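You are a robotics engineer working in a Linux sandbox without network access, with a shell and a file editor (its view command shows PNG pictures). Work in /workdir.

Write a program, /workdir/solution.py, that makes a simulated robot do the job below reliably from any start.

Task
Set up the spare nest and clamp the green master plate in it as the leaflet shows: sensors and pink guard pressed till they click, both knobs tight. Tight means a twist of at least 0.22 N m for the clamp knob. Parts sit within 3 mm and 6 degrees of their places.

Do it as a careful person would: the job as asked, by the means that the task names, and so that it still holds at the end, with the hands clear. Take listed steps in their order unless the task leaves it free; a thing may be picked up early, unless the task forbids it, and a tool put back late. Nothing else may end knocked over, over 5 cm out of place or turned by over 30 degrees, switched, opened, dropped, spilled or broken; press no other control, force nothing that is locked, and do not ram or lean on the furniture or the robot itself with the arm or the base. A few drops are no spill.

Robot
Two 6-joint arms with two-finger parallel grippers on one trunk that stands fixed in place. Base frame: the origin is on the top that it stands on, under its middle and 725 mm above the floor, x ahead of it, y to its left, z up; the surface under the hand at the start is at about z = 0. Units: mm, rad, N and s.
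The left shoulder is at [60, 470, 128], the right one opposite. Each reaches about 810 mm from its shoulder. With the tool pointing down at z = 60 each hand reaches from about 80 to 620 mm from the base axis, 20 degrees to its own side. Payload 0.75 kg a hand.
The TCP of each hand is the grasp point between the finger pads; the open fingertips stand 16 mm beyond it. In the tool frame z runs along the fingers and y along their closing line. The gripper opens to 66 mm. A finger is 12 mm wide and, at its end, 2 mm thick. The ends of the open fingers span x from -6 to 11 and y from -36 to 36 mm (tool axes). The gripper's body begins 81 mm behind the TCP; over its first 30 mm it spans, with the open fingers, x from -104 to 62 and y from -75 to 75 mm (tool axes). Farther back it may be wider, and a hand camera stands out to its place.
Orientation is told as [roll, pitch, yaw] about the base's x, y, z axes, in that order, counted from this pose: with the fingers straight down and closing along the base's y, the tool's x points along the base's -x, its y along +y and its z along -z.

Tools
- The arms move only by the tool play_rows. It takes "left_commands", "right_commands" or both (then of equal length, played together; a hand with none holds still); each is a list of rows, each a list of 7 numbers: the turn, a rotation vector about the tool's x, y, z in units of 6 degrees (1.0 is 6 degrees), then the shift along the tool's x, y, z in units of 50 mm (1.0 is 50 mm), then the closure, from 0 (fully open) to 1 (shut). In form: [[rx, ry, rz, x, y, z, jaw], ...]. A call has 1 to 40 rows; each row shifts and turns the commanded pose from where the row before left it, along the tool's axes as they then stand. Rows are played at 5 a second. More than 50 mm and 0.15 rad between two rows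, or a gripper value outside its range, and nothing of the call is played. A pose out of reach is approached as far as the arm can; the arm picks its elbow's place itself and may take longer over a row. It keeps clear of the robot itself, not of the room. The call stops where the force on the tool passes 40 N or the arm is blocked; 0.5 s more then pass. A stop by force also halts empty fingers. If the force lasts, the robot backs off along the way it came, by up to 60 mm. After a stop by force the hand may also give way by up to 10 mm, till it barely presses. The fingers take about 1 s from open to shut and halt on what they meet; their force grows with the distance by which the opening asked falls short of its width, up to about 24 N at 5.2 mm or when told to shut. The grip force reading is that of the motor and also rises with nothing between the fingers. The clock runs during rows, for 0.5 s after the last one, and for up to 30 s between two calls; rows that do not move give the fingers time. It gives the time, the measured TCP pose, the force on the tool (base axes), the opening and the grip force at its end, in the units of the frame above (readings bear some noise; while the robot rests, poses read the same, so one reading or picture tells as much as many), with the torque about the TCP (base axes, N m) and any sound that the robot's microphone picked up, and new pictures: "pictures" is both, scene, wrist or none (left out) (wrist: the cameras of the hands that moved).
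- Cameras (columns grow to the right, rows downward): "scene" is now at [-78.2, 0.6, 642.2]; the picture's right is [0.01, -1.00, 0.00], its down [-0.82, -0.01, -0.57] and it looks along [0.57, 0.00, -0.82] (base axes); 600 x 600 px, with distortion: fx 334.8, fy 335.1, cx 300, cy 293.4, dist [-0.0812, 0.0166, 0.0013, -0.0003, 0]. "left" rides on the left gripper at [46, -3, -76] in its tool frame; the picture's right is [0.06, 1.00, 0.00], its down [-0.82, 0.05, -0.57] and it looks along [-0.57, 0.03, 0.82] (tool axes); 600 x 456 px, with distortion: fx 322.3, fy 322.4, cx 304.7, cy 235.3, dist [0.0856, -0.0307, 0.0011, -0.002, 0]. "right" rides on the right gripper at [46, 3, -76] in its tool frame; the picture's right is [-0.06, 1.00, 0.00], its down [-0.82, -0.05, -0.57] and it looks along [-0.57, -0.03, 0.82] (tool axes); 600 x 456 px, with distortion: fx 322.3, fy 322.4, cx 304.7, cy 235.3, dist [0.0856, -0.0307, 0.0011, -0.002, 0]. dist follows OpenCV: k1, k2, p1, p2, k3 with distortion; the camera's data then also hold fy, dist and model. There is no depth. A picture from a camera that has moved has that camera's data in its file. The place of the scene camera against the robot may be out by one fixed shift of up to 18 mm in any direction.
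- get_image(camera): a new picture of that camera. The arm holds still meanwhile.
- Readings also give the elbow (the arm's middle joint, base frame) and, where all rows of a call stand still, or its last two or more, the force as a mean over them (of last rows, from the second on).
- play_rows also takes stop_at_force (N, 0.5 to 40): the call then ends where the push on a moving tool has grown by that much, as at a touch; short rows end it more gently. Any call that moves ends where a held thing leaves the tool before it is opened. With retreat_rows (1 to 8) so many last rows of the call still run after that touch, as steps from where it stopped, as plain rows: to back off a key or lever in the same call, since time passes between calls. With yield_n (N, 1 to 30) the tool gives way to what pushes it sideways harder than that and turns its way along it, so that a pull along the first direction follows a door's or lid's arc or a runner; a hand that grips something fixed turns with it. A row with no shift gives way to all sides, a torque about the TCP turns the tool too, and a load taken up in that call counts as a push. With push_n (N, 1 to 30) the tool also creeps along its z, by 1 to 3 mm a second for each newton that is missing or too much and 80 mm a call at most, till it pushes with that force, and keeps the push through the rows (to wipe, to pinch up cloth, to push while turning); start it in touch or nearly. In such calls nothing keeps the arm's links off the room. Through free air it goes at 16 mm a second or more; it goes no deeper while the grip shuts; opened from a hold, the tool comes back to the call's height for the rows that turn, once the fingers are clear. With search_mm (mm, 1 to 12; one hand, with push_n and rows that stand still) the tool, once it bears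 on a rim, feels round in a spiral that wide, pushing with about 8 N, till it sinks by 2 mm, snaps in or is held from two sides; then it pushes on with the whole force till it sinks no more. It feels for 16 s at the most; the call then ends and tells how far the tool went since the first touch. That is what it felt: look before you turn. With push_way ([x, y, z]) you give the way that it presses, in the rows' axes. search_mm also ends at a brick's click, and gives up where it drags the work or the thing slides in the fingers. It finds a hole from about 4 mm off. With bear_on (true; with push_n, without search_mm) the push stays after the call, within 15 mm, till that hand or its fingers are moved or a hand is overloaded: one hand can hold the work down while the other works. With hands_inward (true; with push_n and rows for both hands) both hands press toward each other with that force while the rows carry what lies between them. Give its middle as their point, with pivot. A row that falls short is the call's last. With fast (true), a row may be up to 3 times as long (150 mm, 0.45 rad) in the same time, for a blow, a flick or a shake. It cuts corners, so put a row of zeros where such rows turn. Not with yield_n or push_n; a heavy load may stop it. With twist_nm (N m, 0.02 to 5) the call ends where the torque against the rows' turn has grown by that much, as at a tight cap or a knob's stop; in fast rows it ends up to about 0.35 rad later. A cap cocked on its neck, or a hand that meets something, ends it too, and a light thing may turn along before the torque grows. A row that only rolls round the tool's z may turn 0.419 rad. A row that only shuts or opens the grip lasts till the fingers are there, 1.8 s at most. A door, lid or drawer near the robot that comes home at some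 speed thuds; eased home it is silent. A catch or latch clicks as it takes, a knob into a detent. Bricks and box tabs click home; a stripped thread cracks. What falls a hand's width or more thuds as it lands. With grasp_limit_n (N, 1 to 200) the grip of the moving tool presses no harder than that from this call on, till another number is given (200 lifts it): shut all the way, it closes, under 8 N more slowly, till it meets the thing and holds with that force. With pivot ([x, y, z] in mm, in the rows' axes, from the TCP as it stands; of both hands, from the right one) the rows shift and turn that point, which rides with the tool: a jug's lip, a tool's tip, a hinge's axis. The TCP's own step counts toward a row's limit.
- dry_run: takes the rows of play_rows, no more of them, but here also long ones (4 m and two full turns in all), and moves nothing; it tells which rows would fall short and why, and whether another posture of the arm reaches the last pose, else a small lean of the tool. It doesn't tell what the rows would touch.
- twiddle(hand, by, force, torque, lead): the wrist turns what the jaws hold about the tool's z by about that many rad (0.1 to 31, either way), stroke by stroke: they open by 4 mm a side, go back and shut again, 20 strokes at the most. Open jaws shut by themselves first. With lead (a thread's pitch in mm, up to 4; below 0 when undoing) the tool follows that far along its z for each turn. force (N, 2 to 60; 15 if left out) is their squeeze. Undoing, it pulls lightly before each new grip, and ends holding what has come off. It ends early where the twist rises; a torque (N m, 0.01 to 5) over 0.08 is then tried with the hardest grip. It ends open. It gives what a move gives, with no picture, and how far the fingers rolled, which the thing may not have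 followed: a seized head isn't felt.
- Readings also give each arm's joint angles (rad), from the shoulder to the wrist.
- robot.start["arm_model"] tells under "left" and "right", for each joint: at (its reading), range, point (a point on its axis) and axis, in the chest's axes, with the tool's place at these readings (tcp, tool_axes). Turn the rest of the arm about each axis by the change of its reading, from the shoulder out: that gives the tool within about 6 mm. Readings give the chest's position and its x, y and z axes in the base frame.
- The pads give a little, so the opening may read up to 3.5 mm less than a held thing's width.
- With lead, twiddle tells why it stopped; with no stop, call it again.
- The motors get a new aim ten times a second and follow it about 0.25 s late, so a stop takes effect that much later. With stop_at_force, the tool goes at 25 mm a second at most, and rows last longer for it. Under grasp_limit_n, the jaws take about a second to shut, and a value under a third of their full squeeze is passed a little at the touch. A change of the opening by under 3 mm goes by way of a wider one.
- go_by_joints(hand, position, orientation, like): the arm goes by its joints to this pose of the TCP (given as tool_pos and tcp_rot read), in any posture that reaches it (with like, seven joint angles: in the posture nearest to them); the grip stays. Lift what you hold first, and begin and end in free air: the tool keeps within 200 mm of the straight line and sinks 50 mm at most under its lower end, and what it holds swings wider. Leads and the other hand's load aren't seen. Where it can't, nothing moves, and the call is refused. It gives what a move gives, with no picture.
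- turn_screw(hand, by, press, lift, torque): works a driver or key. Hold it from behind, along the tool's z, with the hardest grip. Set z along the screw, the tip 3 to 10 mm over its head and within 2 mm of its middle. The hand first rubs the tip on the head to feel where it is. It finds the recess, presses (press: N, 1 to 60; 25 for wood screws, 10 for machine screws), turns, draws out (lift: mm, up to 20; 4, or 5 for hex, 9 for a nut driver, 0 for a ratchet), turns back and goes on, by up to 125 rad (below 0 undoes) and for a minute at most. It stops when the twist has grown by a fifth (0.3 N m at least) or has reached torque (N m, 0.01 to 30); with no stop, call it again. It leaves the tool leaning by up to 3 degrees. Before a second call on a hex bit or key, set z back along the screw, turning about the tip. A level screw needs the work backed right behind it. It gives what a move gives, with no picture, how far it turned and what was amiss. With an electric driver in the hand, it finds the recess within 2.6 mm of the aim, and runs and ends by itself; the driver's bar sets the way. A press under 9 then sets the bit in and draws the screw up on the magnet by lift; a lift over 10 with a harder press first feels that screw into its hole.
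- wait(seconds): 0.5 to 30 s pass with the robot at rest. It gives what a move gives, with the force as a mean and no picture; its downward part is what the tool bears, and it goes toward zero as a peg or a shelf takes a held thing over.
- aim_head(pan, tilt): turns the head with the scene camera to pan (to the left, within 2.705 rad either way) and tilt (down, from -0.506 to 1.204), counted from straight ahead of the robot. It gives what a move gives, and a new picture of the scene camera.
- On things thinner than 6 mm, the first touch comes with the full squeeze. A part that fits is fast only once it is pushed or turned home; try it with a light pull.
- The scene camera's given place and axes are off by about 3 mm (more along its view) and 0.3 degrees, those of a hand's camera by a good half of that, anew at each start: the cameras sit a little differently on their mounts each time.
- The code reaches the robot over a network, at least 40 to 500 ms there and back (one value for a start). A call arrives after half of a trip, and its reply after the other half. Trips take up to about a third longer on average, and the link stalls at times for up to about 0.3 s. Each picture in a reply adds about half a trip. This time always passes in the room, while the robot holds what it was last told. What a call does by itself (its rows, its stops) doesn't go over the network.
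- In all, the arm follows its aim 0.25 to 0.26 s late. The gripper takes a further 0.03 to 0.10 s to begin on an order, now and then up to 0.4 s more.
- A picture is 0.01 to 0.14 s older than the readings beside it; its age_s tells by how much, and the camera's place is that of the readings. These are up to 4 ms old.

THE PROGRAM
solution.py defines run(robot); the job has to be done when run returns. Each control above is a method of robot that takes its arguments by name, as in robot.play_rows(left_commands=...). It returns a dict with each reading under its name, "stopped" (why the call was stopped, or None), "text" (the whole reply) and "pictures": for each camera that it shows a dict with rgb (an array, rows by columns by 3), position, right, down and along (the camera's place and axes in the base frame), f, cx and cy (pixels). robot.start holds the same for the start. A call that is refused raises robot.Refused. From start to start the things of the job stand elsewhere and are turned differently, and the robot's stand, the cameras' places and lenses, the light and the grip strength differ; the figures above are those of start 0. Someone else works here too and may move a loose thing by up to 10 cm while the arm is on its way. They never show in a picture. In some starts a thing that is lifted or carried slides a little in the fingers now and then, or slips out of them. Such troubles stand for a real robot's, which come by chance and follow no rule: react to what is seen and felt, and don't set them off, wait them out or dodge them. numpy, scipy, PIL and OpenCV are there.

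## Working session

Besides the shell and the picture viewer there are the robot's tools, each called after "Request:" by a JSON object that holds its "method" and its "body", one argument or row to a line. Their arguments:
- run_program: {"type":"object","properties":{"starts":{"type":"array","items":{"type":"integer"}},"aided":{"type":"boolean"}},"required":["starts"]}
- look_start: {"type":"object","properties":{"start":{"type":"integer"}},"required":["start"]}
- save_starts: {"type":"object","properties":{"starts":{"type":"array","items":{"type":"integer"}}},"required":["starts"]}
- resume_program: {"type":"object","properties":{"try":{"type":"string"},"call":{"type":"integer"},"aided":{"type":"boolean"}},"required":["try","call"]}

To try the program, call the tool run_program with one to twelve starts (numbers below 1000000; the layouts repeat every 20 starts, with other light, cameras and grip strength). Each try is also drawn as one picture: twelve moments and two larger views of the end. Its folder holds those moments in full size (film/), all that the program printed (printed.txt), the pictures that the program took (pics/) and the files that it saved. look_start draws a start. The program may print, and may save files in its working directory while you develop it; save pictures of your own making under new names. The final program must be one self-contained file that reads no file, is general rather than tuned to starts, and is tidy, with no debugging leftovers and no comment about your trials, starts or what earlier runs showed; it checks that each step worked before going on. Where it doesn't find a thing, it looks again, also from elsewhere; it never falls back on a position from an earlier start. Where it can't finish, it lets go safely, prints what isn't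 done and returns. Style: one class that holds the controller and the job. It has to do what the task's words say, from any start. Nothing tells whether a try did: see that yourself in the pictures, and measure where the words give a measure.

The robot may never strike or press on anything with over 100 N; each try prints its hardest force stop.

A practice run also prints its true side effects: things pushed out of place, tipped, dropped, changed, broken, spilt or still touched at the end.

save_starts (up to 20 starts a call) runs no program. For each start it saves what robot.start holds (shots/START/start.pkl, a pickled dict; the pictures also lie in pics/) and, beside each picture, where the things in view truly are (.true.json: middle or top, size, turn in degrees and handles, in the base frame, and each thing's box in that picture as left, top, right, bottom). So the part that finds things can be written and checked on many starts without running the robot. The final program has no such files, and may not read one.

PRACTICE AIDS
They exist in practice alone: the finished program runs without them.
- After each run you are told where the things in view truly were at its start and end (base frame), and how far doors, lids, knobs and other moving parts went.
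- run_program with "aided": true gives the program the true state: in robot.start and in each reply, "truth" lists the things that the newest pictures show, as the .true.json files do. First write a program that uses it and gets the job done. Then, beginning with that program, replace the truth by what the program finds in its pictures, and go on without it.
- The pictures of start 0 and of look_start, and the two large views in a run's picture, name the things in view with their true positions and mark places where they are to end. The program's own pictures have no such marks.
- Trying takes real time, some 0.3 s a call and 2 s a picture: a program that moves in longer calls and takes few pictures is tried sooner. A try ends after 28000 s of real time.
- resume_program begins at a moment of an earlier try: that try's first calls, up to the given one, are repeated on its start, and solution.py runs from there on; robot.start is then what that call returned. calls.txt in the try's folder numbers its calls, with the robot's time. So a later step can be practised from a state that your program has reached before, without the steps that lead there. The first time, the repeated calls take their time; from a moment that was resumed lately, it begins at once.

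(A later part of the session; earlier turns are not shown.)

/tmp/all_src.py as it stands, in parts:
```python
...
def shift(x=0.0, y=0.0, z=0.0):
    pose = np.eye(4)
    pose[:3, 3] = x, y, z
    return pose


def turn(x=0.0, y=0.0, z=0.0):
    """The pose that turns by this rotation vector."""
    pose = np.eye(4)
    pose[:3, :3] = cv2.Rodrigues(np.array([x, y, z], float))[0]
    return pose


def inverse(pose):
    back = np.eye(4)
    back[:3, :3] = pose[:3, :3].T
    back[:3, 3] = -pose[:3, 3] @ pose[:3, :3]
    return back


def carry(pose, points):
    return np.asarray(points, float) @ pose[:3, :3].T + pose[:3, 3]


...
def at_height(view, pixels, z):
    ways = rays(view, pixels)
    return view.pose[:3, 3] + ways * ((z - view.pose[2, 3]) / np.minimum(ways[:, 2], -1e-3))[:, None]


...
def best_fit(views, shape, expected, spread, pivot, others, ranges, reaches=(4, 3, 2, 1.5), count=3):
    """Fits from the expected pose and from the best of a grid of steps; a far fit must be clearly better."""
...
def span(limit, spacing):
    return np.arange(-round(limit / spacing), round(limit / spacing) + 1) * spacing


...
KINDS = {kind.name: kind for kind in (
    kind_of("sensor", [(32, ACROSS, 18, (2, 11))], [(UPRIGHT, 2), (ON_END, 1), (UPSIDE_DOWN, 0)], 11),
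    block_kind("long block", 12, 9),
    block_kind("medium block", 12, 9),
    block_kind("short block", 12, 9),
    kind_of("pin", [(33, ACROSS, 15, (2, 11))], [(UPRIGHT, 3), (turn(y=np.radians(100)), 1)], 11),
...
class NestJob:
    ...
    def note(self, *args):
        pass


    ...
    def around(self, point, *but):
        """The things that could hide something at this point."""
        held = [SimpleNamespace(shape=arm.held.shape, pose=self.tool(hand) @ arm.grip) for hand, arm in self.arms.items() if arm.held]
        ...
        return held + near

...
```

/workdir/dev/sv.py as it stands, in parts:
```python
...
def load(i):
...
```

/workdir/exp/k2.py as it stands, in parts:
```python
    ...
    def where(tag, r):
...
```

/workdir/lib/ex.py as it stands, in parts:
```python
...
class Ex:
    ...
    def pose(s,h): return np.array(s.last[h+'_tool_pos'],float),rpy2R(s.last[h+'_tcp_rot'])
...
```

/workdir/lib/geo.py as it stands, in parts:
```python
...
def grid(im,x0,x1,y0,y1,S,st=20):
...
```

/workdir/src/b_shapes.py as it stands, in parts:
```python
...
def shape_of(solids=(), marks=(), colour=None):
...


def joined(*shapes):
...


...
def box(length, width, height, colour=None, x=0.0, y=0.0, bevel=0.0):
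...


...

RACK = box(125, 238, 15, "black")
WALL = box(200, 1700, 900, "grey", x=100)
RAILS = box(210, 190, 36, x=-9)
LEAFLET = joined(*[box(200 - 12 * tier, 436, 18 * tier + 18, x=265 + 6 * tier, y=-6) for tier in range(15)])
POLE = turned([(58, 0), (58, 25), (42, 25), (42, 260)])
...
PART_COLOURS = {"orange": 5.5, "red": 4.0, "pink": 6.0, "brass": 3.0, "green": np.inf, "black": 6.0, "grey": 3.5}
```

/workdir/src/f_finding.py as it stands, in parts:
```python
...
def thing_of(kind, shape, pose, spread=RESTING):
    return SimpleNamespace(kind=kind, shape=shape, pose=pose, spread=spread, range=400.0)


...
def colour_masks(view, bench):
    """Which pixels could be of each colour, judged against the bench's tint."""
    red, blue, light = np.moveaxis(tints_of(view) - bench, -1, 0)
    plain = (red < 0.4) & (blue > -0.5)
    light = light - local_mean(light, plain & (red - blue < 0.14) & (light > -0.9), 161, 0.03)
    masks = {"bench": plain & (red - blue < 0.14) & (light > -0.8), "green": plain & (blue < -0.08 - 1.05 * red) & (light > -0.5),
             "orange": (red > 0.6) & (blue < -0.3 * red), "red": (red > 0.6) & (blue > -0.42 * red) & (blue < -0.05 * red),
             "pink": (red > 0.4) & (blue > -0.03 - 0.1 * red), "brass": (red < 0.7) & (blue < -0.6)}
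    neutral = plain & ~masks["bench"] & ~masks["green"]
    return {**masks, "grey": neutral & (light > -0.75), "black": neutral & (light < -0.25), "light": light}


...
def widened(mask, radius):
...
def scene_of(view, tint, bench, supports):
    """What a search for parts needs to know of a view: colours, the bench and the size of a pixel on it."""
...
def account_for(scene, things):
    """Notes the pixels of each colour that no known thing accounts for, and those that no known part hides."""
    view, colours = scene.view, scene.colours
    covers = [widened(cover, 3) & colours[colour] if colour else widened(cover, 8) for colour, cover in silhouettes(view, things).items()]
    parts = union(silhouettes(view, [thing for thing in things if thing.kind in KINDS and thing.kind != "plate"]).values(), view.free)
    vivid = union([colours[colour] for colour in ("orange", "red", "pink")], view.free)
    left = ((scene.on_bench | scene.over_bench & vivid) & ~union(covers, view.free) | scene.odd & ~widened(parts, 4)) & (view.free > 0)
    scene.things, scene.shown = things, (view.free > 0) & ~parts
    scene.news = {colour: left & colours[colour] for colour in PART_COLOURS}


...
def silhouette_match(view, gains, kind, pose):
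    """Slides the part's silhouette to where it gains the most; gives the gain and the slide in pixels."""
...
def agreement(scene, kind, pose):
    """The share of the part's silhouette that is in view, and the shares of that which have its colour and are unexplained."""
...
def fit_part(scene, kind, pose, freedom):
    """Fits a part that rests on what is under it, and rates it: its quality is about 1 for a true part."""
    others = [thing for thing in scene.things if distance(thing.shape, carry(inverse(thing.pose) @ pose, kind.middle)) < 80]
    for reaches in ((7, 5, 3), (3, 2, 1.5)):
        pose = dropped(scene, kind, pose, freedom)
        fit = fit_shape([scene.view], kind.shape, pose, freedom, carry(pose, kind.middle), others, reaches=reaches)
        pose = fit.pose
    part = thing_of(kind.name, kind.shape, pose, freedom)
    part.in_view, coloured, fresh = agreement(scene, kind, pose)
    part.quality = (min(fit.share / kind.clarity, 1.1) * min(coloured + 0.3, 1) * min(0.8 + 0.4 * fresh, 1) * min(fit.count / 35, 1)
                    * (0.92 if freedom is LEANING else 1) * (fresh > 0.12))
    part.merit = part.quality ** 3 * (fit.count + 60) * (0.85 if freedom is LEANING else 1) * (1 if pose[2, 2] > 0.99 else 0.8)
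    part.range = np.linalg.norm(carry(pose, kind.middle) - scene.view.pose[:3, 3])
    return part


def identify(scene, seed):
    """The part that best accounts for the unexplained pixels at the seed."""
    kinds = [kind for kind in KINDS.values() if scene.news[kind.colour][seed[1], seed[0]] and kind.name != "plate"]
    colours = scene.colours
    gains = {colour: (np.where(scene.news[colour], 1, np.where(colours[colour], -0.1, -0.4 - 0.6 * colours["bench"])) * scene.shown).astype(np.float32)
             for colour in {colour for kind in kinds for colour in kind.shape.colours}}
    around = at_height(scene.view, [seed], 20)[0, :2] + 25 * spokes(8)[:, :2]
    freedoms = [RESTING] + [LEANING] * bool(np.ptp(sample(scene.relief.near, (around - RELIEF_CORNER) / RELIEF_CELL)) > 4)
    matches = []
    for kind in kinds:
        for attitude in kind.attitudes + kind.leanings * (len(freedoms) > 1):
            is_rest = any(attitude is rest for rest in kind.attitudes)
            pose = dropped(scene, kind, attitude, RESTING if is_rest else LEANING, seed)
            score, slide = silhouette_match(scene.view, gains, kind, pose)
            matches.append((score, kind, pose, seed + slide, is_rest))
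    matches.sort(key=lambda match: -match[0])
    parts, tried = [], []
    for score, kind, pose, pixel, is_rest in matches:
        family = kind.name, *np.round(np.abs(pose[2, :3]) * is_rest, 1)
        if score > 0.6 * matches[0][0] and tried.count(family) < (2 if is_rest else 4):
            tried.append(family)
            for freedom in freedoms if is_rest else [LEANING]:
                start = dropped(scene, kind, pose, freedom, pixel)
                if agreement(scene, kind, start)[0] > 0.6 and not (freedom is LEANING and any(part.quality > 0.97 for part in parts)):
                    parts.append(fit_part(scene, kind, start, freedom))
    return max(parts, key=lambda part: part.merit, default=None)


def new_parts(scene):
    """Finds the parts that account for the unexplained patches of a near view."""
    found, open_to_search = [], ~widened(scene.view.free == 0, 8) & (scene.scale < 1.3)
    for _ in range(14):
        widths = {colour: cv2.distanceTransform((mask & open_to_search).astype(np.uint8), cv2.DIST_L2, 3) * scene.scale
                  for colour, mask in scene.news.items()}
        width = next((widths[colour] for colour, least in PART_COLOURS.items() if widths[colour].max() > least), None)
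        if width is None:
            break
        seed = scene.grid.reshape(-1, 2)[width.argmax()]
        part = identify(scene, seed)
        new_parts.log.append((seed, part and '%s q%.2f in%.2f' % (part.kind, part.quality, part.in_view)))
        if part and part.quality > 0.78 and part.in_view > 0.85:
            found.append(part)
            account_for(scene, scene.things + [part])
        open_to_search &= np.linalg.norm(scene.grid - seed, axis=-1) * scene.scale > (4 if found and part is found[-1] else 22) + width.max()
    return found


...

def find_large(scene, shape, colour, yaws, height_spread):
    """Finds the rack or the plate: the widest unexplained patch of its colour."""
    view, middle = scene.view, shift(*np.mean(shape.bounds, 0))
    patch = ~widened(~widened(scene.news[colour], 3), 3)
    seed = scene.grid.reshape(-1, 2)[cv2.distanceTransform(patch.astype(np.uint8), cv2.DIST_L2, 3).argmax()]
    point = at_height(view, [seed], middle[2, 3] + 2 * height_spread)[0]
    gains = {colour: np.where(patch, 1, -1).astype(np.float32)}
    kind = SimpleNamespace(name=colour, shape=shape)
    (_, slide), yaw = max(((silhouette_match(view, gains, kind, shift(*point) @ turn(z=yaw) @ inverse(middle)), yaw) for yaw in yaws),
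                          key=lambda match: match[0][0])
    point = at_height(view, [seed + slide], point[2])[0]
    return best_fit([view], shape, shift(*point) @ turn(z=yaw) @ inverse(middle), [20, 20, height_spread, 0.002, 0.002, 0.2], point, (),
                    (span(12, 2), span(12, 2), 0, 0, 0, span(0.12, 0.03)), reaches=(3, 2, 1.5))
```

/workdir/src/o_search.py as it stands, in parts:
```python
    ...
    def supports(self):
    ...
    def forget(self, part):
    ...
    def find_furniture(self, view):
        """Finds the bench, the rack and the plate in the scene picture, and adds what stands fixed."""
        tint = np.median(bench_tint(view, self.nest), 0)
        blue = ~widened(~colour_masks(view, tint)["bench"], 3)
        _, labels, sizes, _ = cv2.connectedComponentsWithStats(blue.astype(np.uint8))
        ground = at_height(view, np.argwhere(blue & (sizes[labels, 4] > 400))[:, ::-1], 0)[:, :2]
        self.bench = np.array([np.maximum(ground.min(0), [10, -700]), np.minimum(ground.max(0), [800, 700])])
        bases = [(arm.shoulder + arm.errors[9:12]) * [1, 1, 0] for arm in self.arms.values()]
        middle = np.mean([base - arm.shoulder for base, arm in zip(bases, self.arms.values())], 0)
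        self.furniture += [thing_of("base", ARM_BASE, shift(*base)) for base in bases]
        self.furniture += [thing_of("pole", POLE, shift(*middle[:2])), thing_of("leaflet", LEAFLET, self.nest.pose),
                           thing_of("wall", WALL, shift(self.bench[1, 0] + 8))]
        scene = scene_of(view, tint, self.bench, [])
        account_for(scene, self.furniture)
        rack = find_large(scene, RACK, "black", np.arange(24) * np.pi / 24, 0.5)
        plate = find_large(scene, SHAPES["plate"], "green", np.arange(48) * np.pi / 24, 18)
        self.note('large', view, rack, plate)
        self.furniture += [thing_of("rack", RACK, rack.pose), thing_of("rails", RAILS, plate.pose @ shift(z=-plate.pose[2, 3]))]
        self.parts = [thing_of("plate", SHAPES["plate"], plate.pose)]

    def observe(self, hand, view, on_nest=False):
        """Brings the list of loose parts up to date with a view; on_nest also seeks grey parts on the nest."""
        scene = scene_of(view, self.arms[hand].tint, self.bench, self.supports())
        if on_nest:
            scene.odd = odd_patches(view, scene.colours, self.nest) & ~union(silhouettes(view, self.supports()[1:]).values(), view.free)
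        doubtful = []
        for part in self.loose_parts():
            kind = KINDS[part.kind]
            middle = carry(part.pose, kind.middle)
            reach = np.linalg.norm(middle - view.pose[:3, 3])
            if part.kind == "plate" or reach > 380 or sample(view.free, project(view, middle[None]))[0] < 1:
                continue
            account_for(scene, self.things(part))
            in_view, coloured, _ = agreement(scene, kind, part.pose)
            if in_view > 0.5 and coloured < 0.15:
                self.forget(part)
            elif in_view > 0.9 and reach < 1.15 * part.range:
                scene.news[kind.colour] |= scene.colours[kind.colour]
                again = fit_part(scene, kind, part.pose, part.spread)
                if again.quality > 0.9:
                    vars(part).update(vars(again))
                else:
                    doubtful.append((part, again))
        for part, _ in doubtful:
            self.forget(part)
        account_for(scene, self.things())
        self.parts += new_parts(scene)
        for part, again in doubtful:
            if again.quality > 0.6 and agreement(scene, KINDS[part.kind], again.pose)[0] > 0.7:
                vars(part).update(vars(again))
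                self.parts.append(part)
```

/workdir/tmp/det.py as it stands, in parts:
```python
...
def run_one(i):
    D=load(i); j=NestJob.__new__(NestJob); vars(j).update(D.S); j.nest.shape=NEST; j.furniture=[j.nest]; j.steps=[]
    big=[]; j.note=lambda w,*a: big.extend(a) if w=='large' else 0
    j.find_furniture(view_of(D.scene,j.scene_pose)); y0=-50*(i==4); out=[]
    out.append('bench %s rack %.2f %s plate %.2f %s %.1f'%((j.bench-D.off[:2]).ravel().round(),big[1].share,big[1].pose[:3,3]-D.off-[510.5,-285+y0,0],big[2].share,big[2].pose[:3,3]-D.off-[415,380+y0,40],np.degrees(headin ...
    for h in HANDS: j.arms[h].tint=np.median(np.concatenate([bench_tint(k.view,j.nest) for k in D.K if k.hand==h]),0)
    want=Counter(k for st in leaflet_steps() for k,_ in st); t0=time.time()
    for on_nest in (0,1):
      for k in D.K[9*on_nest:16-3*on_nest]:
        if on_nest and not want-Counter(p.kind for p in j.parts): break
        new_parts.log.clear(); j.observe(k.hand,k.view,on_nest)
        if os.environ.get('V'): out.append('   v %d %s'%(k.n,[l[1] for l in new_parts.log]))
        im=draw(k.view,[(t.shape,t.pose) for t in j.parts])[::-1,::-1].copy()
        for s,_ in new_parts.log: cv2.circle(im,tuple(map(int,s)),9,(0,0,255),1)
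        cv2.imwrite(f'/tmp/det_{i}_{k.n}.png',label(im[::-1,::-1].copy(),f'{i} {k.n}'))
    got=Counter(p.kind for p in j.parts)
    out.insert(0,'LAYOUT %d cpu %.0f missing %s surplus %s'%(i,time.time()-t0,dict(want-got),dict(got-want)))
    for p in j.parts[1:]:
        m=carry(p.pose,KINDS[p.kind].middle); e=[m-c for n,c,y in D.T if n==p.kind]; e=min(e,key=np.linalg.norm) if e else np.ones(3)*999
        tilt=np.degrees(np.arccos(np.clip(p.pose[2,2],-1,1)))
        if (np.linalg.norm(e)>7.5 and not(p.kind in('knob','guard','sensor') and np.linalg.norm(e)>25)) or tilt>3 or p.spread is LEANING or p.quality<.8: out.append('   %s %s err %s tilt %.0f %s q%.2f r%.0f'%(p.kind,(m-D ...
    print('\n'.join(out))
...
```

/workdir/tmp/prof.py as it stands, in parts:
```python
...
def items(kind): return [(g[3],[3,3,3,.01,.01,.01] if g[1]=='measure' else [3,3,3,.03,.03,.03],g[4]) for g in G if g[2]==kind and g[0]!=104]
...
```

View /workdir/tmp/a.png

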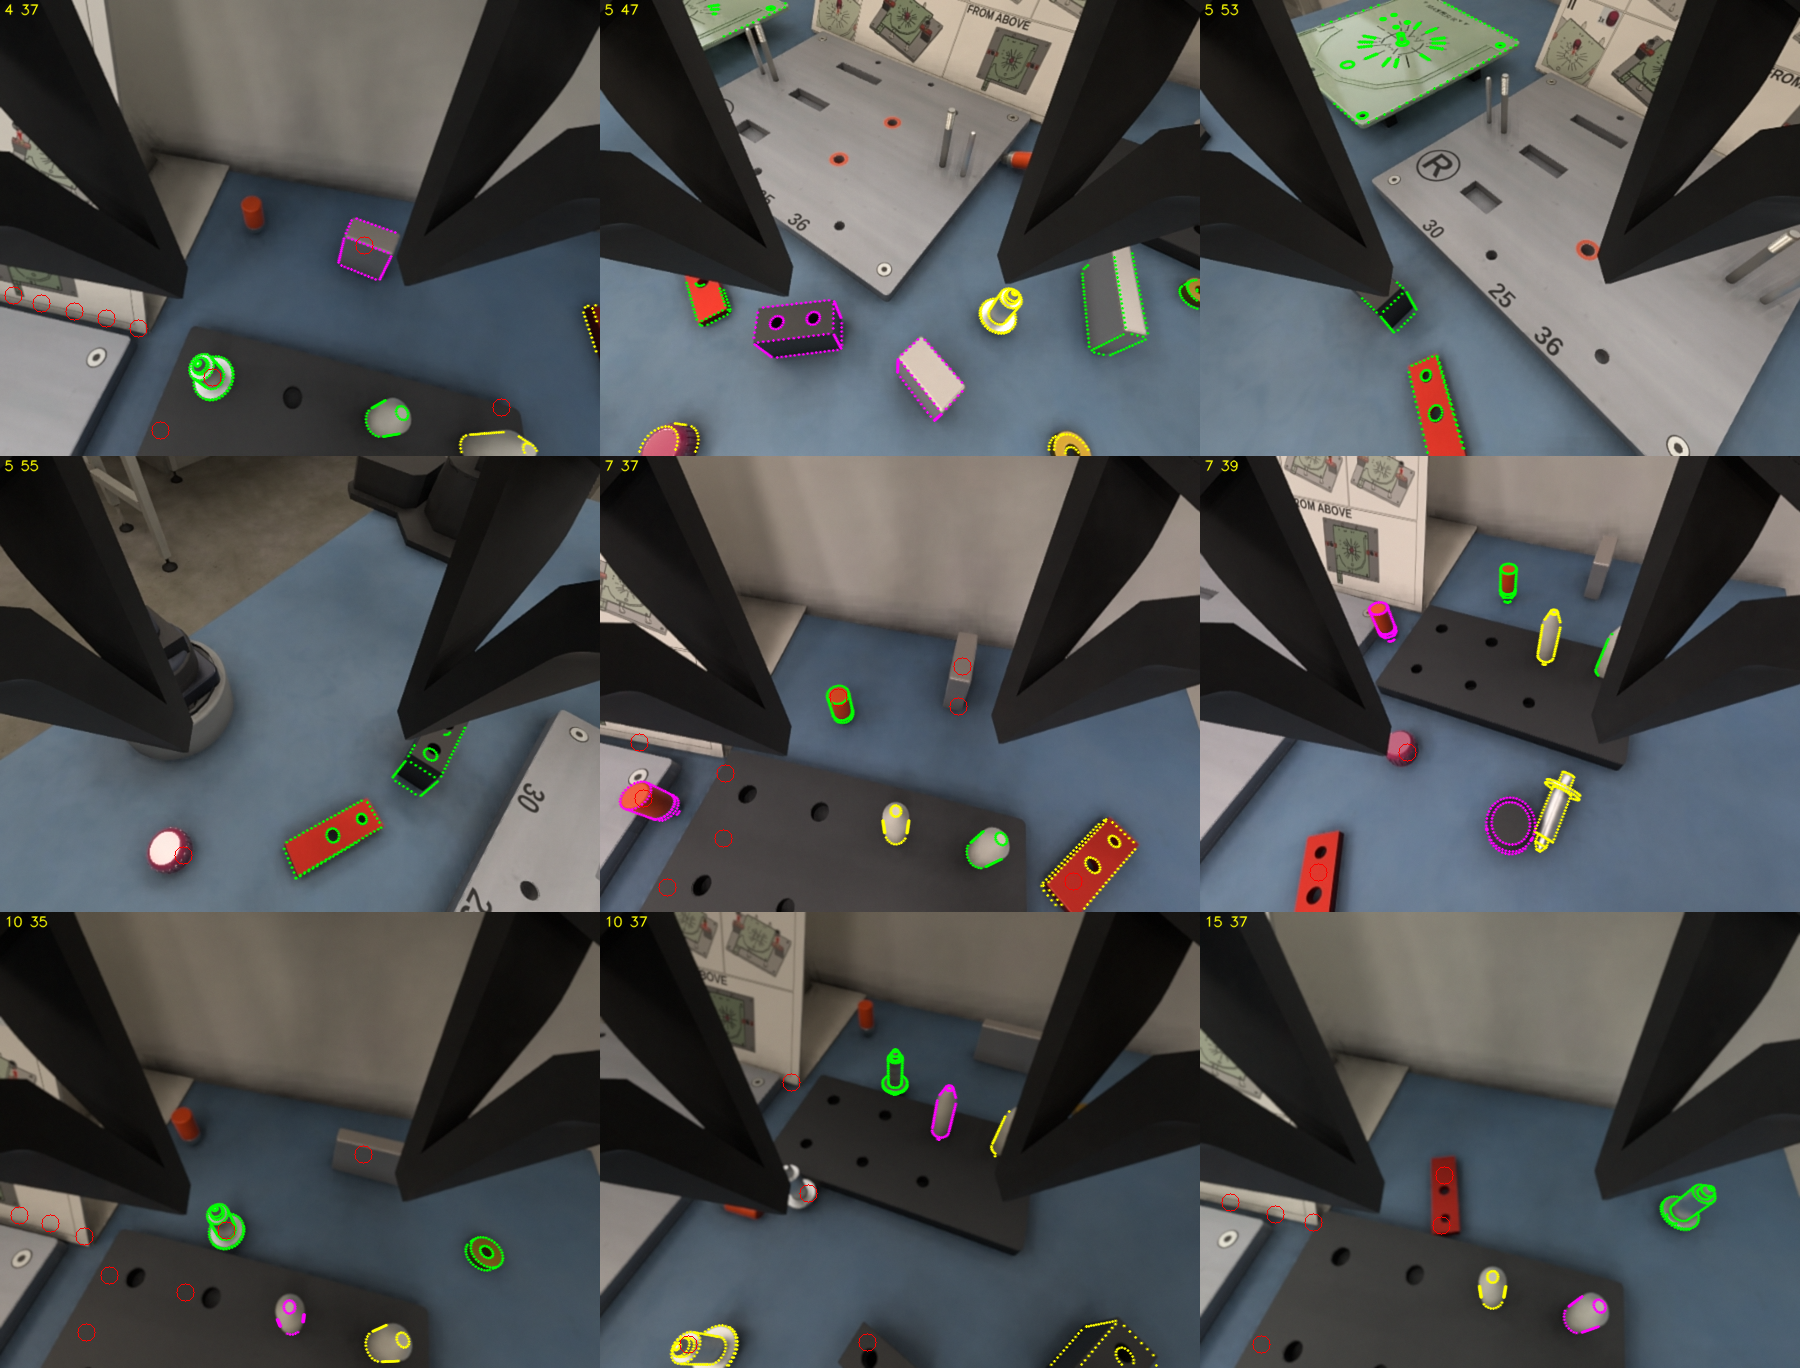

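```bash
cd /workdir; python - <<'E'
def rep(a,b):
    global s
    assert s.count(a)==1,a
    s=s.replace(a,b)
s=open('src/b_shapes.py').read()
rep('''LEAFLET = joined(*[box(200 - 12 * tier, 436, 18 * tier + 18, x=265 + 6 * tier, y=-6) for tier in range(15)])''',
'''LEAFLET = joined(box(206, 436, 3, "grey", x=262, y=-6), box(30, 436, 270, "grey", x=350, y=-6),
                 shape_of([(0, 174 + 12 * tier, -6, 18 * tier, 18 * tier + 18, 12, 218) for tier in range(15)]))''')
rep('RACK = box(125, 238, 15, "black")','RACK = box(125, 238, 15, "dark")')
open('src/b_shapes.py','w').write(s)
s=open('src/f_finding.py').read()
rep('(light < -0.25), "light"','(light < -0.25),\n            "dark": neutral & (light < 0), "light"')
rep('for colour in PART_COLOURS}','for colour in (*PART_COLOURS, "dark")}')
rep('spread=spread, range=400.0)','spread=spread, range=400.0, quality=1.0)')
rep('''    part.range = np.linalg.norm(carry(pose, kind.middle) - scene.view.pose[:3, 3])
''','''    part.range = np.linalg.norm(carry(pose, kind.middle) - scene.view.pose[:3, 3]) / part.in_view if part.in_view else np.inf
    part.quality = min(part.quality, part.in_view - 0.06)
''')
rep('''part.quality > 0.97 for''','''part.quality > 0.93 for''')
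rep("if part and part.quality > 0.78 and part.in_view > 0.85:","if part and part.quality > 0.6:")
i=s.index('def find_large')
s=s[:i]+'''def find_large(scene, shape, yaws, height_spread):
    """Finds the rack or the plate: the widest unexplained patch of its colour."""
    view, middle, colour = scene.view, shift(*np.mean(shape.bounds, 0)), shape.colours[0]
    patch = ~widened(~widened(scene.news[colour], 3), 3)
    seed = scene.grid.reshape(-1, 2)[cv2.distanceTransform(patch.astype(np.uint8), cv2.DIST_L2, 3).argmax()]
    point = at_height(view, [seed], middle[2, 3] + 2 * height_spread)[0]
    gains, kind = {colour: np.where(patch, 1, -1).astype(np.float32)}, SimpleNamespace(name=colour, shape=shape)
    matches = [(*silhouette_match(view, gains, kind, shift(*point) @ turn(z=yaw) @ inverse(middle)), yaw) for yaw in yaws]
    fits = []
    for _, slide, yaw in sorted(matches, key=lambda match: -match[0])[:6]:
        pivot = at_height(view, [seed + slide], point[2])[0]
        fits.append(best_fit([view], shape, shift(*pivot) @ turn(z=yaw) @ inverse(middle), [20, 20, height_spread, 0.002, 0.002, 0.2],
                             pivot, (), (span(24, 2), span(24, 2), 0, 0, 0, span(0.06, 0.03)), reaches=(3, 2, 1.5)))
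    return max(fits, key=lambda fit: fit.count * fit.share)
'''
open('src/f_finding.py','w').write(s)
s=open('src/o_search.py').read()
rep('RACK, "black", np','RACK, np'); rep('SHAPES["plate"], "green", np','SHAPES["plate"], np')
rep('''        scene = scene_of(view, self.arms[hand].tint, self.bench, self.supports())
''','''        self.refit_rack(view)
        scene = scene_of(view, self.arms[hand].tint, self.bench, self.supports())
''')
rep('''    def observe(''','''    def refit_rack(self, view):
        rack = next(thing for thing in self.furniture if thing.kind == "rack")
        if np.linalg.norm(rack.pose[:3, 3] - view.pose[:3, 3]) < 330:
            fit = best_fit([view], RACK, rack.pose, [4, 4, 0.2, 0.001, 0.001, 0.02], rack.pose[:3, 3], self.around(rack.pose[:3, 3], rack),
                           (span(14, 2), span(14, 2), 0, 0, 0, 0))
            if fit.share > 0.55 and fit.count > 40:
                rack.pose = fit.pose
            self.note('rack', fit)

    def observe(''')
rep('''            elif in_view > 0.9 and reach < 1.15 * part.range:''','''            elif in_view > 0.8 and reach / in_view < 1.15 * part.range:''')
rep('''                if again.quality > 0.9:
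                    vars(part).update(vars(again))
                else:
                    doubtful.append((part, again))
        for part, _ in doubtful:
            self.forget(part)
''','''                if again.quality > 0.9 or again.quality > part.quality:
                    vars(part).update(vars(again))
                if again.quality <= 0.9:
                    doubtful.append((part, again.quality))
        for part, _ in doubtful:
            self.forget(part)
''')
rep('''        for part, again in doubtful:
            if again.quality > 0.6 and agreement(scene, KINDS[part.kind], again.pose)[0] > 0.7:
                vars(part).update(vars(again))
                self.parts.append(part)
''','''        for part, quality in doubtful:
            part.quality = (part.quality + quality) / 2
            if part.quality > 0.6 and agreement(scene, KINDS[part.kind], part.pose)[0] > 0.6:
                self.parts.append(part)
''')
open('src/o_search.py','w').write(s)
s=open('tmp/det.py').read()
rep("big.extend(a) if w=='large' else 0","big.extend(a) if w=='large' else out.append('   v rack %.2f %d %s'%(a[0].share,a[0].count,a[0].pose[:3,3]-D.off-[508,-281+y0,0])) if w=='rack' else 0")
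open('tmp/det.py','w').write(s)
E
OMP_NUM_THREADS=1 V=1 python -u tmp/det.py > tmp/det.txt; grep -v '   v [0-9]' tmp/det.txt
```

```text
LAYOUT 1 cpu 23 missing {} surplus {}
bench [   6. -540.  719.  645.] rack 0.71 [-2.95  4.69  0.99] plate 0.87 [-3.98 -2.66  2.26] 0.1
   v rack 0.85 45 [-8.   -5.07  0.97]
   v rack 0.71 60 [-7.42 -4.47  0.94]
   v rack 0.00 0 [-7.42 -4.47  0.94]
   v rack 0.85 34 [-0.58 -4.12  0.94]
   v rack 0.00 0 [-7.42 -4.47  0.94]
   sensor [ 451. -145.   15.] err [-0. -2. -1.] tilt 72 L q0.94 r280
LAYOUT 2 cpu 36 missing {} surplus {}
bench [  22. -544.  727.  639.] rack 0.69 [-0.95  3.8   1.02] plate 0.94 [-3.49 -1.44  0.5 ] 0.4
   v rack 0.89 32 [-6.12 -0.28  1.02]
   v rack 0.89 42 [-4.28 -4.34  1.03]
   v rack 0.57 52 [-6.79 -4.26  1.03]
   v rack 0.79 48 [ 0.13 -3.09  1.03]
LAYOUT 5 cpu 34 missing {} surplus {}
bench [   2. -539.  721.  638.] rack 0.71 [-3.72  3.96  0.98] plate 0.95 [-2.26 -1.86  1.32] 0.0
   v rack 0.98 45 [-8.54 -1.7   0.97]
   v rack 0.86 44 [-5.22 -4.7   0.95]
   v rack 0.80 78 [-1.99 -4.78  0.95]
   pin [ 313. -381.   29.] err [-2. -0.  0.] tilt 0  q0.69 r375
   sensor [ 464. -148.   19.] err - tilt 69 L q0.94 r284
   guard [ 95. -71.  11.] err - tilt 0  q0.68 r305
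LAYOUT 4 cpu 49 missing {} surplus {}
bench [   9. -591.  720.  595.] rack 0.70 [-1.96  3.23  0.97] plate 0.94 [-2.96 -1.16  0.58] 0.1
   v rack 0.79 27 [-5.44 -5.99  0.96]
   v rack 0.84 37 [-4.98 -4.8   0.96]
   v rack 0.63 63 [-1.02 -0.33  0.95]
   pin [ 333. -356.   29.] err [-2. -1.  0.] tilt 0  q0.75 r387
   sensor [ 430. -245.   23.] err - tilt 1 L q0.94 r265
LAYOUT 7 cpu 29 missing {} surplus {}
bench [  -6. -542.  721.  638.] rack 0.72 [-2.37  3.13  0.99] plate 0.93 [-2.48 -1.35 -0.01] 0.2
   v rack 0.90 43 [-8.73 -1.85  0.99]
   v rack 0.81 42 [-7.53 -4.85  0.97]
   v rack 0.81 79 [-1.29 -4.42  0.96]
   pin [ 393. -356.   10.] err [ 0. -1.  0.] tilt 100  q0.92 r278
   medium block [ 677. -340.   25.] err [-1. -1.  0.] tilt 0  q0.74 r310
   guard [ 399. -220.   11.] err - tilt 0  q0.68 r405
LAYOUT 10 cpu 46 missing {} surplus {}
bench [  15. -543.  723.  643.] rack 0.65 [-2.35  3.99  1.01] plate 0.93 [-2.64 -1.55  0.29] 0.2
   v rack 0.74 28 [-6.54 -2.31  1.  ]
   v rack 0.71 34 [-5.76 -6.43  0.99]
   v rack 0.72 67 [-2.24 -6.63  1.  ]
   v rack 0.80 48 [-0.53 -4.03  1.  ]
   long block [ 664. -355.   25.] err [-3. -1. -0.] tilt 0  q0.62 r425
   guard [ 314. -480.   11.] err - tilt 0  q0.73 r312
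   sensor [ 405. -169.    9.] err - tilt 90  q0.85 r265
LAYOUT 13 cpu 53 missing {} surplus {}
bench [  12. -540.  721.  639.] rack 0.69 [-3.86  4.65  1.  ] plate 0.89 [-3.05 -3.09  2.69] -0.0
   v rack 0.78 39 [-4.47 -3.12  1.01]
   v rack 0.80 66 [-0.61 -2.33  0.99]
   pin [ 520. -130.   21.] err [-1.  1. -0.] tilt 63 L q0.63 r310
LAYOUT 15 cpu 54 missing {} surplus {}
bench [  -3. -542.  722.  647.] rack 0.65 [-4.73  4.    1.03] plate 0.91 [-0.51 -1.35 -0.1 ] -0.2
   v rack 0.93 43 [-9.62  0.25  1.03]
   v rack 0.83 44 [-9.53 -3.53  1.03]
   v rack 0.76 77 [-3.24 -3.53  1.01]
   v rack 0.74 49 [-2.21 -3.39  1.01]
   pin [210.  52.  10.] err [-0.  1.  0.] tilt 100  q0.94 r278
LAYOUT 17 cpu 46 missing {} surplus {}
bench [   2. -542.  724.  644.] rack 0.62 [-2.26  4.86  1.02] plate 0.92 [-5.04 -2.36  2.28] 0.3
   v rack 0.85 39 [-4.67 -1.    1.01]
   v rack 0.72 38 [-3.88 -4.2   1.01]
   pin [ 602. -333.   11.] err [-0. -1.  1.] tilt 100  q0.94 r282
   sensor [ 269. -162.    9.] err - tilt 90  q0.89 r328
LAYOUT 19 cpu 51 missing {} surplus {}
bench [   7. -543.  723.  645.] rack 0.62 [-2.41  4.55  1.03] plate 0.94 [-3.74 -1.98  1.43] 0.3
   v rack 0.90 38 [-11.01  -4.72   1.02]
   v rack 0.73 37 [-5.69 -8.53  1.01]
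   v rack 0.63 61 [-2.28 -8.47  1.01]
   v rack 0.82 49 [-0.25 -4.4   1.01]
   sensor [ 601. -295.    9.] err - tilt 90  q0.94 r280
```

```bash
cd /workdir; ls runs | tr '\n' ' '; python - <<'E'
import glob,re,collections,numpy as np
D=collections.defaultdict(list)
for f in sorted(glob.glob('runs/01[3-7]*/notes.txt')):
    for l in open(f):
        m=re.match(r'\d+ (measure|held|nest) (.*) share ([\d.]+) n (\d+)',l)
        if m: D[m[1],m[2]].append((float(m[3]),int(m[4])))
for k,v in sorted(D.items()):
    v=np.array(v); print(k,len(v),np.percentile(v[:,0],[0,10,50,100]).round(2),np.percentile(v[:,1],[0,10,50,100]).round())
E
cat runs/017_start0/notes.txt | cut -c1-250 | head -40; cat dev/dry.py dry.sh dev/pics.py
```

```text
002_start0 003_start0 004_start0 005_start0 006_start0 006_start1 007_start0 007_start12 007_start3 007_start6 007_start9 008_start0 008_start3 009_start0 009_start3 010_start0 011_start0 012_start0 013_start0 014_start0 014_start20 014_start40 014_start60 014_start80 015_start0 015_start20 015_start40 015_start60 015_start80 016_start0 017_start0 018_start1 018_start10 018_start13 018_start15 018_start17 018_start19 018_start2 018_start4 018_start5 018_start7 ('held', 'collar') 20 [0.78 0.8  0.91 1.  ] [39. 39. 44. 47.]
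('held', 'finger') 19 [0.45 0.48 0.55 0.66] [37. 39. 45. 51.]
('held', 'knob') 4 [0.63 0.64 0.67 0.69] [52. 52. 53. 58.]
('held', 'long block') 28 [0.23 0.33 0.54 0.79] [12. 17. 28. 44.]
('held', 'medium block') 28 [0.12 0.17 0.56 0.83] [ 6.  9. 28. 44.]
('held', 'pillar') 19 [0.72 0.72 0.74 0.77] [61. 61. 63. 68.]
('held', 'pin') 33 [0.48 0.51 0.62 0.77] [34. 40. 49. 72.]
('held', 'plate') 2 [0.85 0.85 0.85 0.85] [128. 128. 128. 128.]
('held', 'post') 33 [0.11 0.16 0.26 0.85] [ 6.  9. 14. 46.]
('held', 'sensor') 13 [0.42 0.47 0.7  0.73] [22. 26. 31. 37.]
('held', 'short block') 3 [0.76 0.78 0.87 0.91] [29. 31. 41. 42.]
('measure', 'collar') 6 [0.92 0.94 0.97 0.99] [54. 54. 62. 70.]
('measure', 'finger') 6 [0.58 0.65 0.74 0.89] [49. 50. 56. 70.]
('measure', 'knob') 16 [0.43 0.6  0.64 0.82] [43. 62. 69. 86.]
('measure', 'long block') 9 [0.6  0.62 0.68 0.8 ] [40. 40. 51. 63.]
('measure', 'medium block') 9 [0.44 0.54 0.71 0.84] [29. 39. 52. 56.]
('measure', 'pillar') 8 [0.81 0.84 0.88 0.92] [64. 67. 90. 96.]
('measure', 'pin') 16 [0.54 0.59 0.75 0.84] [ 54.  72. 112. 135.]
('measure', 'plate') 2 [0.83 0.84 0.86 0.9 ] [188. 195. 224. 261.]
('measure', 'post') 7 [0.28 0.33 0.76 0.9 ] [15. 23. 52. 69.]
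('measure', 'sensor') 7 [0.49 0.5  0.66 0.91] [50. 52. 74. 85.]
('measure', 'short block') 3 [0.5  0.54 0.71 0.84] [28. 32. 48. 57.]
('nest', 'nest') 162 [0.06 0.55 0.82 0.99] [  1.  33. 108. 240.]
1 undo [ 0.07  3.2  38.46] tilt [-0.68 -0.35] q6 -2.79 lead [ -0.82   6.75   8.77   0.36  -6.27 -15.  ] time_s: 211.3 | right_contact_force: [3.6, 4.6, 12.3] | right_torque: [-0.18, 0.34, -0.09] | right_grip_width: 32.4 | right_grasp_force: 23.9 | ri
2 first [ 0.05 -0.14 36.89] tilt [-1.1  -0.82] q6 2.78 lead [  3.32   8.17   0.87   0.57 -10.65  17.95] time_s: 214.8 | right_contact_force: [-3.6, -6.3, 7.6] | right_torque: [-0.1, 0.36, 0.04] | right_grip_width: 32.6 | right_grasp_force: 24.1 | rig
3 relieved [-0.05 -0.13 36.71] tilt [-1.24 -0.83] q6 2.79 lead [ 0.51 -5.74  5.33 -1.71 -2.61 -3.38] time_s: 214.8 | right_contact_force: [-3.6, -6.3, 7.6] | right_torque: [-0.1, 0.36, 0.04] | right_grip_width: 32.6 | right_grasp_force: 24.1 | right 
4 back [-0.43 -0.68 32.08] tilt [-1.52 -1.11] q6 -2.80 lead [ 0.73 -9.9  -2.83 -1.87  2.88 -4.78] time_s: 220.3 | right_contact_force: [-1.1, -1.2, 1.8] | right_torque: [-0.05, -0.03, -0.01] | right_grip_width: 48.3 | right_grasp_force: 0.0 | right j
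5 turn [-0.01 -1.07 31.  ] tilt [-1.66 -1.14] q6 2.78 lead [  2.38 -12.17  -2.42  -3.39   2.63  17.67] time_s: 224.4 | right_contact_force: [-11.9, -14.1, -0.4] | right_torque: [0.35, -0.05, 0.1] | right_grip_width: 32.3 | right_grasp_force: 24.0 | r
6 back [-0.53 -1.56 30.45] tilt [-1.82 -1.38] q6 -2.79 lead [  1.97 -13.54  -1.89  -2.55  -1.37 -12.13] time_s: 228.4 | right_contact_force: [-0.5, -2.6, 0.0] | right_torque: [-0.12, 0.18, 0.0] | right_grip_width: 48.2 | right_grasp_force: 0.1 | righ
7 turn [-0.22 -0.97 30.26] tilt [-1.7  -1.28] q6 2.79 lead [  1.55 -14.14  -1.38  -2.26   1.37   9.92] time_s: 232.7 | right_contact_force: [1.9, 0.0, 0.9] | right_torque: [0.13, 0.2, 0.02] | right_grip_width: 32.6 | right_grasp_force: 24.3 | right j
8 back [-1.35 -2.13 27.28] tilt [-1.94 -1.71] q6 -2.79 lead [  0.69 -15.13  -9.81  -0.25   2.36  -8.69] time_s: 236.6 | right_contact_force: [-2.7, -1.6, 0.1] | right_torque: [-0.22, 0.06, -0.04] | right_grip_width: 47.3 | right_grasp_force: 0.1 | ri
9 turn [-0.52 -2.23 26.71] tilt [-2.17 -1.74] q6 2.78 lead [  2.9  -20.7   -1.81  -2.69  -3.17  16.25] time_s: 240.6 | right_contact_force: [-1.1, -2.5, -0.4] | right_torque: [0.28, 0.17, 0.05] | right_grip_width: 32.5 | right_grasp_force: 23.4 | rig
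10 back [-0.32 -1.64 24.76] tilt [-1.93 -1.76] q6 -2.79 lead [  1.23 -21.49  -6.78   0.5    5.13 -11.42] time_s: 244.6 | right_contact_force: [2.4, 1.8, 0.6] | right_torque: [-0.1, 0.09, -0.03] | right_grip_width: 47.6 | right_grasp_force: 0.1 | righ
11 turn [ 0.11 -0.95 24.5 ] tilt [-2.01 -1.68] q6 2.78 lead [  1.67 -25.4   -0.63  -1.46   2.97  16.63] time_s: 248.7 | right_contact_force: [-5.3, -7.7, -6.1] | right_torque: [0.37, 0.11, 0.04] | right_grip_width: 32.5 | right_grasp_force: 24.0 | ri
12 back [-0.52 -2.03 24.87] tilt [-2.18 -1.89] q6 -2.79 lead [  2.07 -23.9   -2.26  -1.15  -1.57  -9.89] time_s: 252.7 | right_contact_force: [-3.4, -3.9, -2.2] | right_torque: [0.06, 0.01, -0.01] | right_grip_width: 47.3 | right_grasp_force: 0.0 | r
13 turn [-0.09 -1.62 24.65] tilt [-2.12 -1.58] q6 2.79 lead [  3.2  -22.33  -5.68  -3.95   4.9   12.93] time_s: 257.0 | right_contact_force: [5.0, 6.7, 2.2] | right_torque: [0.32, 0.27, 0.07] | right_grip_width: 32.3 | right_grasp_force: 24.1 | right
14 back [-0.51 -1.83 24.91] tilt [-2.19 -1.76] q6 -2.79 lead [  2.45 -23.21  -3.32  -2.81   0.29 -11.66] time_s: 260.9 | right_contact_force: [4.9, 6.0, 1.0] | right_torque: [0.01, 0.09, -0.05] | right_grip_width: 48.2 | right_grasp_force: 0.0 | righ
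15 turn [ 0.5  -1.56 24.58] tilt [-1.84 -1.65] q6 2.34 lead [  0.   -28.    -6.     0.     0.35   0.  ] time_s: 265.0 | right_contact_force: [3.7, 4.6, 2.4] | right_torque: [-0.14, 0.07, -0.63] | right_grip_width: 32.7 | right_grasp_force: 23.7 | rig
16 back [ 0.69 -1.96 24.65] tilt [-1.84 -1.76] q6 -0.04 lead [  0.25 -28.56  -4.82   1.42  -1.72  37.85] time_s: 267.4 | right_contact_force: [-3.8, -5.1, -2.4] | right_torque: [0.19, -0.2, 0.01] | right_grip_width: 48.4 | right_grasp_force: 0.1 | ri
17 measure knob share 0.63 n 66 step [-0.12 -0.66 -0.1 ] [ 0.9  -0.27  0.  ]
17    knob at [-0.05 -0.43  3.9 ] [-0.27 -0.9 ]
18 again 0.3 [-0.8  -0.92 24.22] tilt [-2.04 -1.64] q6 0.02 lead [  0.   -28.    -6.     0.     0.36   0.  ] time_s: 269.6 | right_contact_force: [1.8, 3.4, 0.8] | right_torque: [-0.21, 0.17, -0.59] | right_grip_width: 32.7 | right_grasp_force: 23.8 
19 back [-0.69 -1.21 22.22] tilt [-2.08 -1.66] q6 -0.05 lead [  0.58 -28.61 -11.6   -0.16   5.86  45.01] time_s: 271.0 | right_contact_force: [9.7, 11.1, 4.0] | right_torque: [-0.28, 0.1, -0.02] | right_grip_width: 48.3 | right_grasp_force: 0.0 | rig
20 measure knob share 0.58 n 62 step [-0.42 -1.08 -0.39] [ 0.86 -0.42  0.  ]
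20    knob at [-0.31 -0.85  3.61] [-0.42 -0.86]
21 again 0.3 [-3.58 -4.12 22.61] tilt [-2.81 -2.42] q6 0.05 lead [  0.   -27.94  -6.     0.     0.45   0.  ] time_s: 273.3 | right_contact_force: [-5.3, -3.7, 4.5] | right_torque: [0.16, -0.27, -0.7] | right_grip_width: 32.1 | right_grasp_force: 23.9
22 back [-1.61 -1.68 21.79] tilt [-2.26 -1.84] q6 -0.05 lead [ -0.44 -29.96  -4.57   0.13  14.89  51.65] time_s: 274.8 | right_contact_force: [-7.8, -9.0, -3.5] | right_torque: [0.18, -0.24, 0.01] | right_grip_width: 47.8 | right_grasp_force: 0.1 | r
23 measure knob share 0.62 n 66 step [-0.81 -0.79 -0.26] [ 0.88  0.64 -0.  ]
23    knob at [-0.98 -0.56  3.74] [ 0.64 -0.88]
24 again 0.6 [-7.39 -0.37 22.23] tilt [-3.02 -2.19] q6 0.78 lead [  0.   -27.95  -6.     0.     0.45   0.  ] time_s: 280.3 | right_contact_force: [-2.4, -0.7, 0.5] | right_torque: [0.19, -0.21, -0.37] | right_grip_width: 31.4 | right_grasp_force: 24.
25 back [-7.29 -0.67 22.32] tilt [-2.99 -2.18] q6 -0.02 lead [  0.36 -26.75  -7.81   0.41   1.48  17.45] time_s: 281.9 | right_contact_force: [-2.5, -3.0, -0.8] | right_torque: [-0.07, 0.06, -0.01] | right_grip_width: 48.1 | right_grasp_force: 0.2 | 
26 measure knob share 0.64 n 63 step [-0.87 -1.03 -0.17] [ 0.76 -0.21 -0.  ]
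26    knob at [-0.81 -0.83  3.83] [-0.21 -0.76]
27 again 1.5 [-19.18  17.64  23.29] tilt [-2.95  0.07] q6 1.80 lead [  0.   -27.99  -6.     0.     0.3    0.  ] time_s: 286.2 | right_contact_force: [6.7, 8.0, 3.2] | right_torque: [0.05, 0.06, -0.03] | right_grip_width: 0.0 | right_grasp_force: 18.5
34 measure knob share 0.77 n 86 step [-1.07 -1.81 -2.12] [ 0.48 -0.24 -0.  ]
34    knob at [-1.01 -1.69  1.88] [-0.24 -0.48]
exec(open('/workdir/dev/util.py').read()); exec(open('/workdir/dev/aid.py').read()); exec(open(sys.argv[1]).read())
r=Fake(int(sys.argv[2]) if len(sys.argv)>2 else 0)
os.makedirs('/tmp/dry',exist_ok=True); os.chdir('/tmp/dry'); os.system('rm -f *')
Exp.sight_nest=lambda s,h,v,d: s.arms[h].sightings.append(0); Exp.fit_errors=lambda *a:0
def _fit(views,shape,expected,*a,**k): return SimpleNamespace(pose=expected,share=1.,count=100,step=np.zeros(6),covariance=np.eye(6))
_fn=Exp.find_nest
def fn(s):
    global fit_shape
    _fn(s); fit_shape=_fit
Exp.find_nest=fn
t0=time.time(); run(r); print('calls',r.n,'rows',r.rows,'cpu',time.time()-t0); os.system('grep -v share notes.txt | cut -c1-150')
cd /workdir/tmp; python3 -c "
import sys; sys.path.insert(0,'..')
from solution import *
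class R: start=pickle.load(open('../shots/${1:-0}/start.pkl','rb'))
R.start['dry']=1
run(R)"
exec(open('/workdir/dev/util.py').read())
os.system("rm -f /workdir/tmp/a.png")
L=calls(glob.glob('/workdir/runs/'+sys.argv[1]+'*')[0]); k=float(sys.argv[3])
tile([cv2.resize(pic(L,int(n)),None,fx=k,fy=k,interpolation=cv2.INTER_AREA) for n in sys.argv[4:]],int(sys.argv[2]))
```

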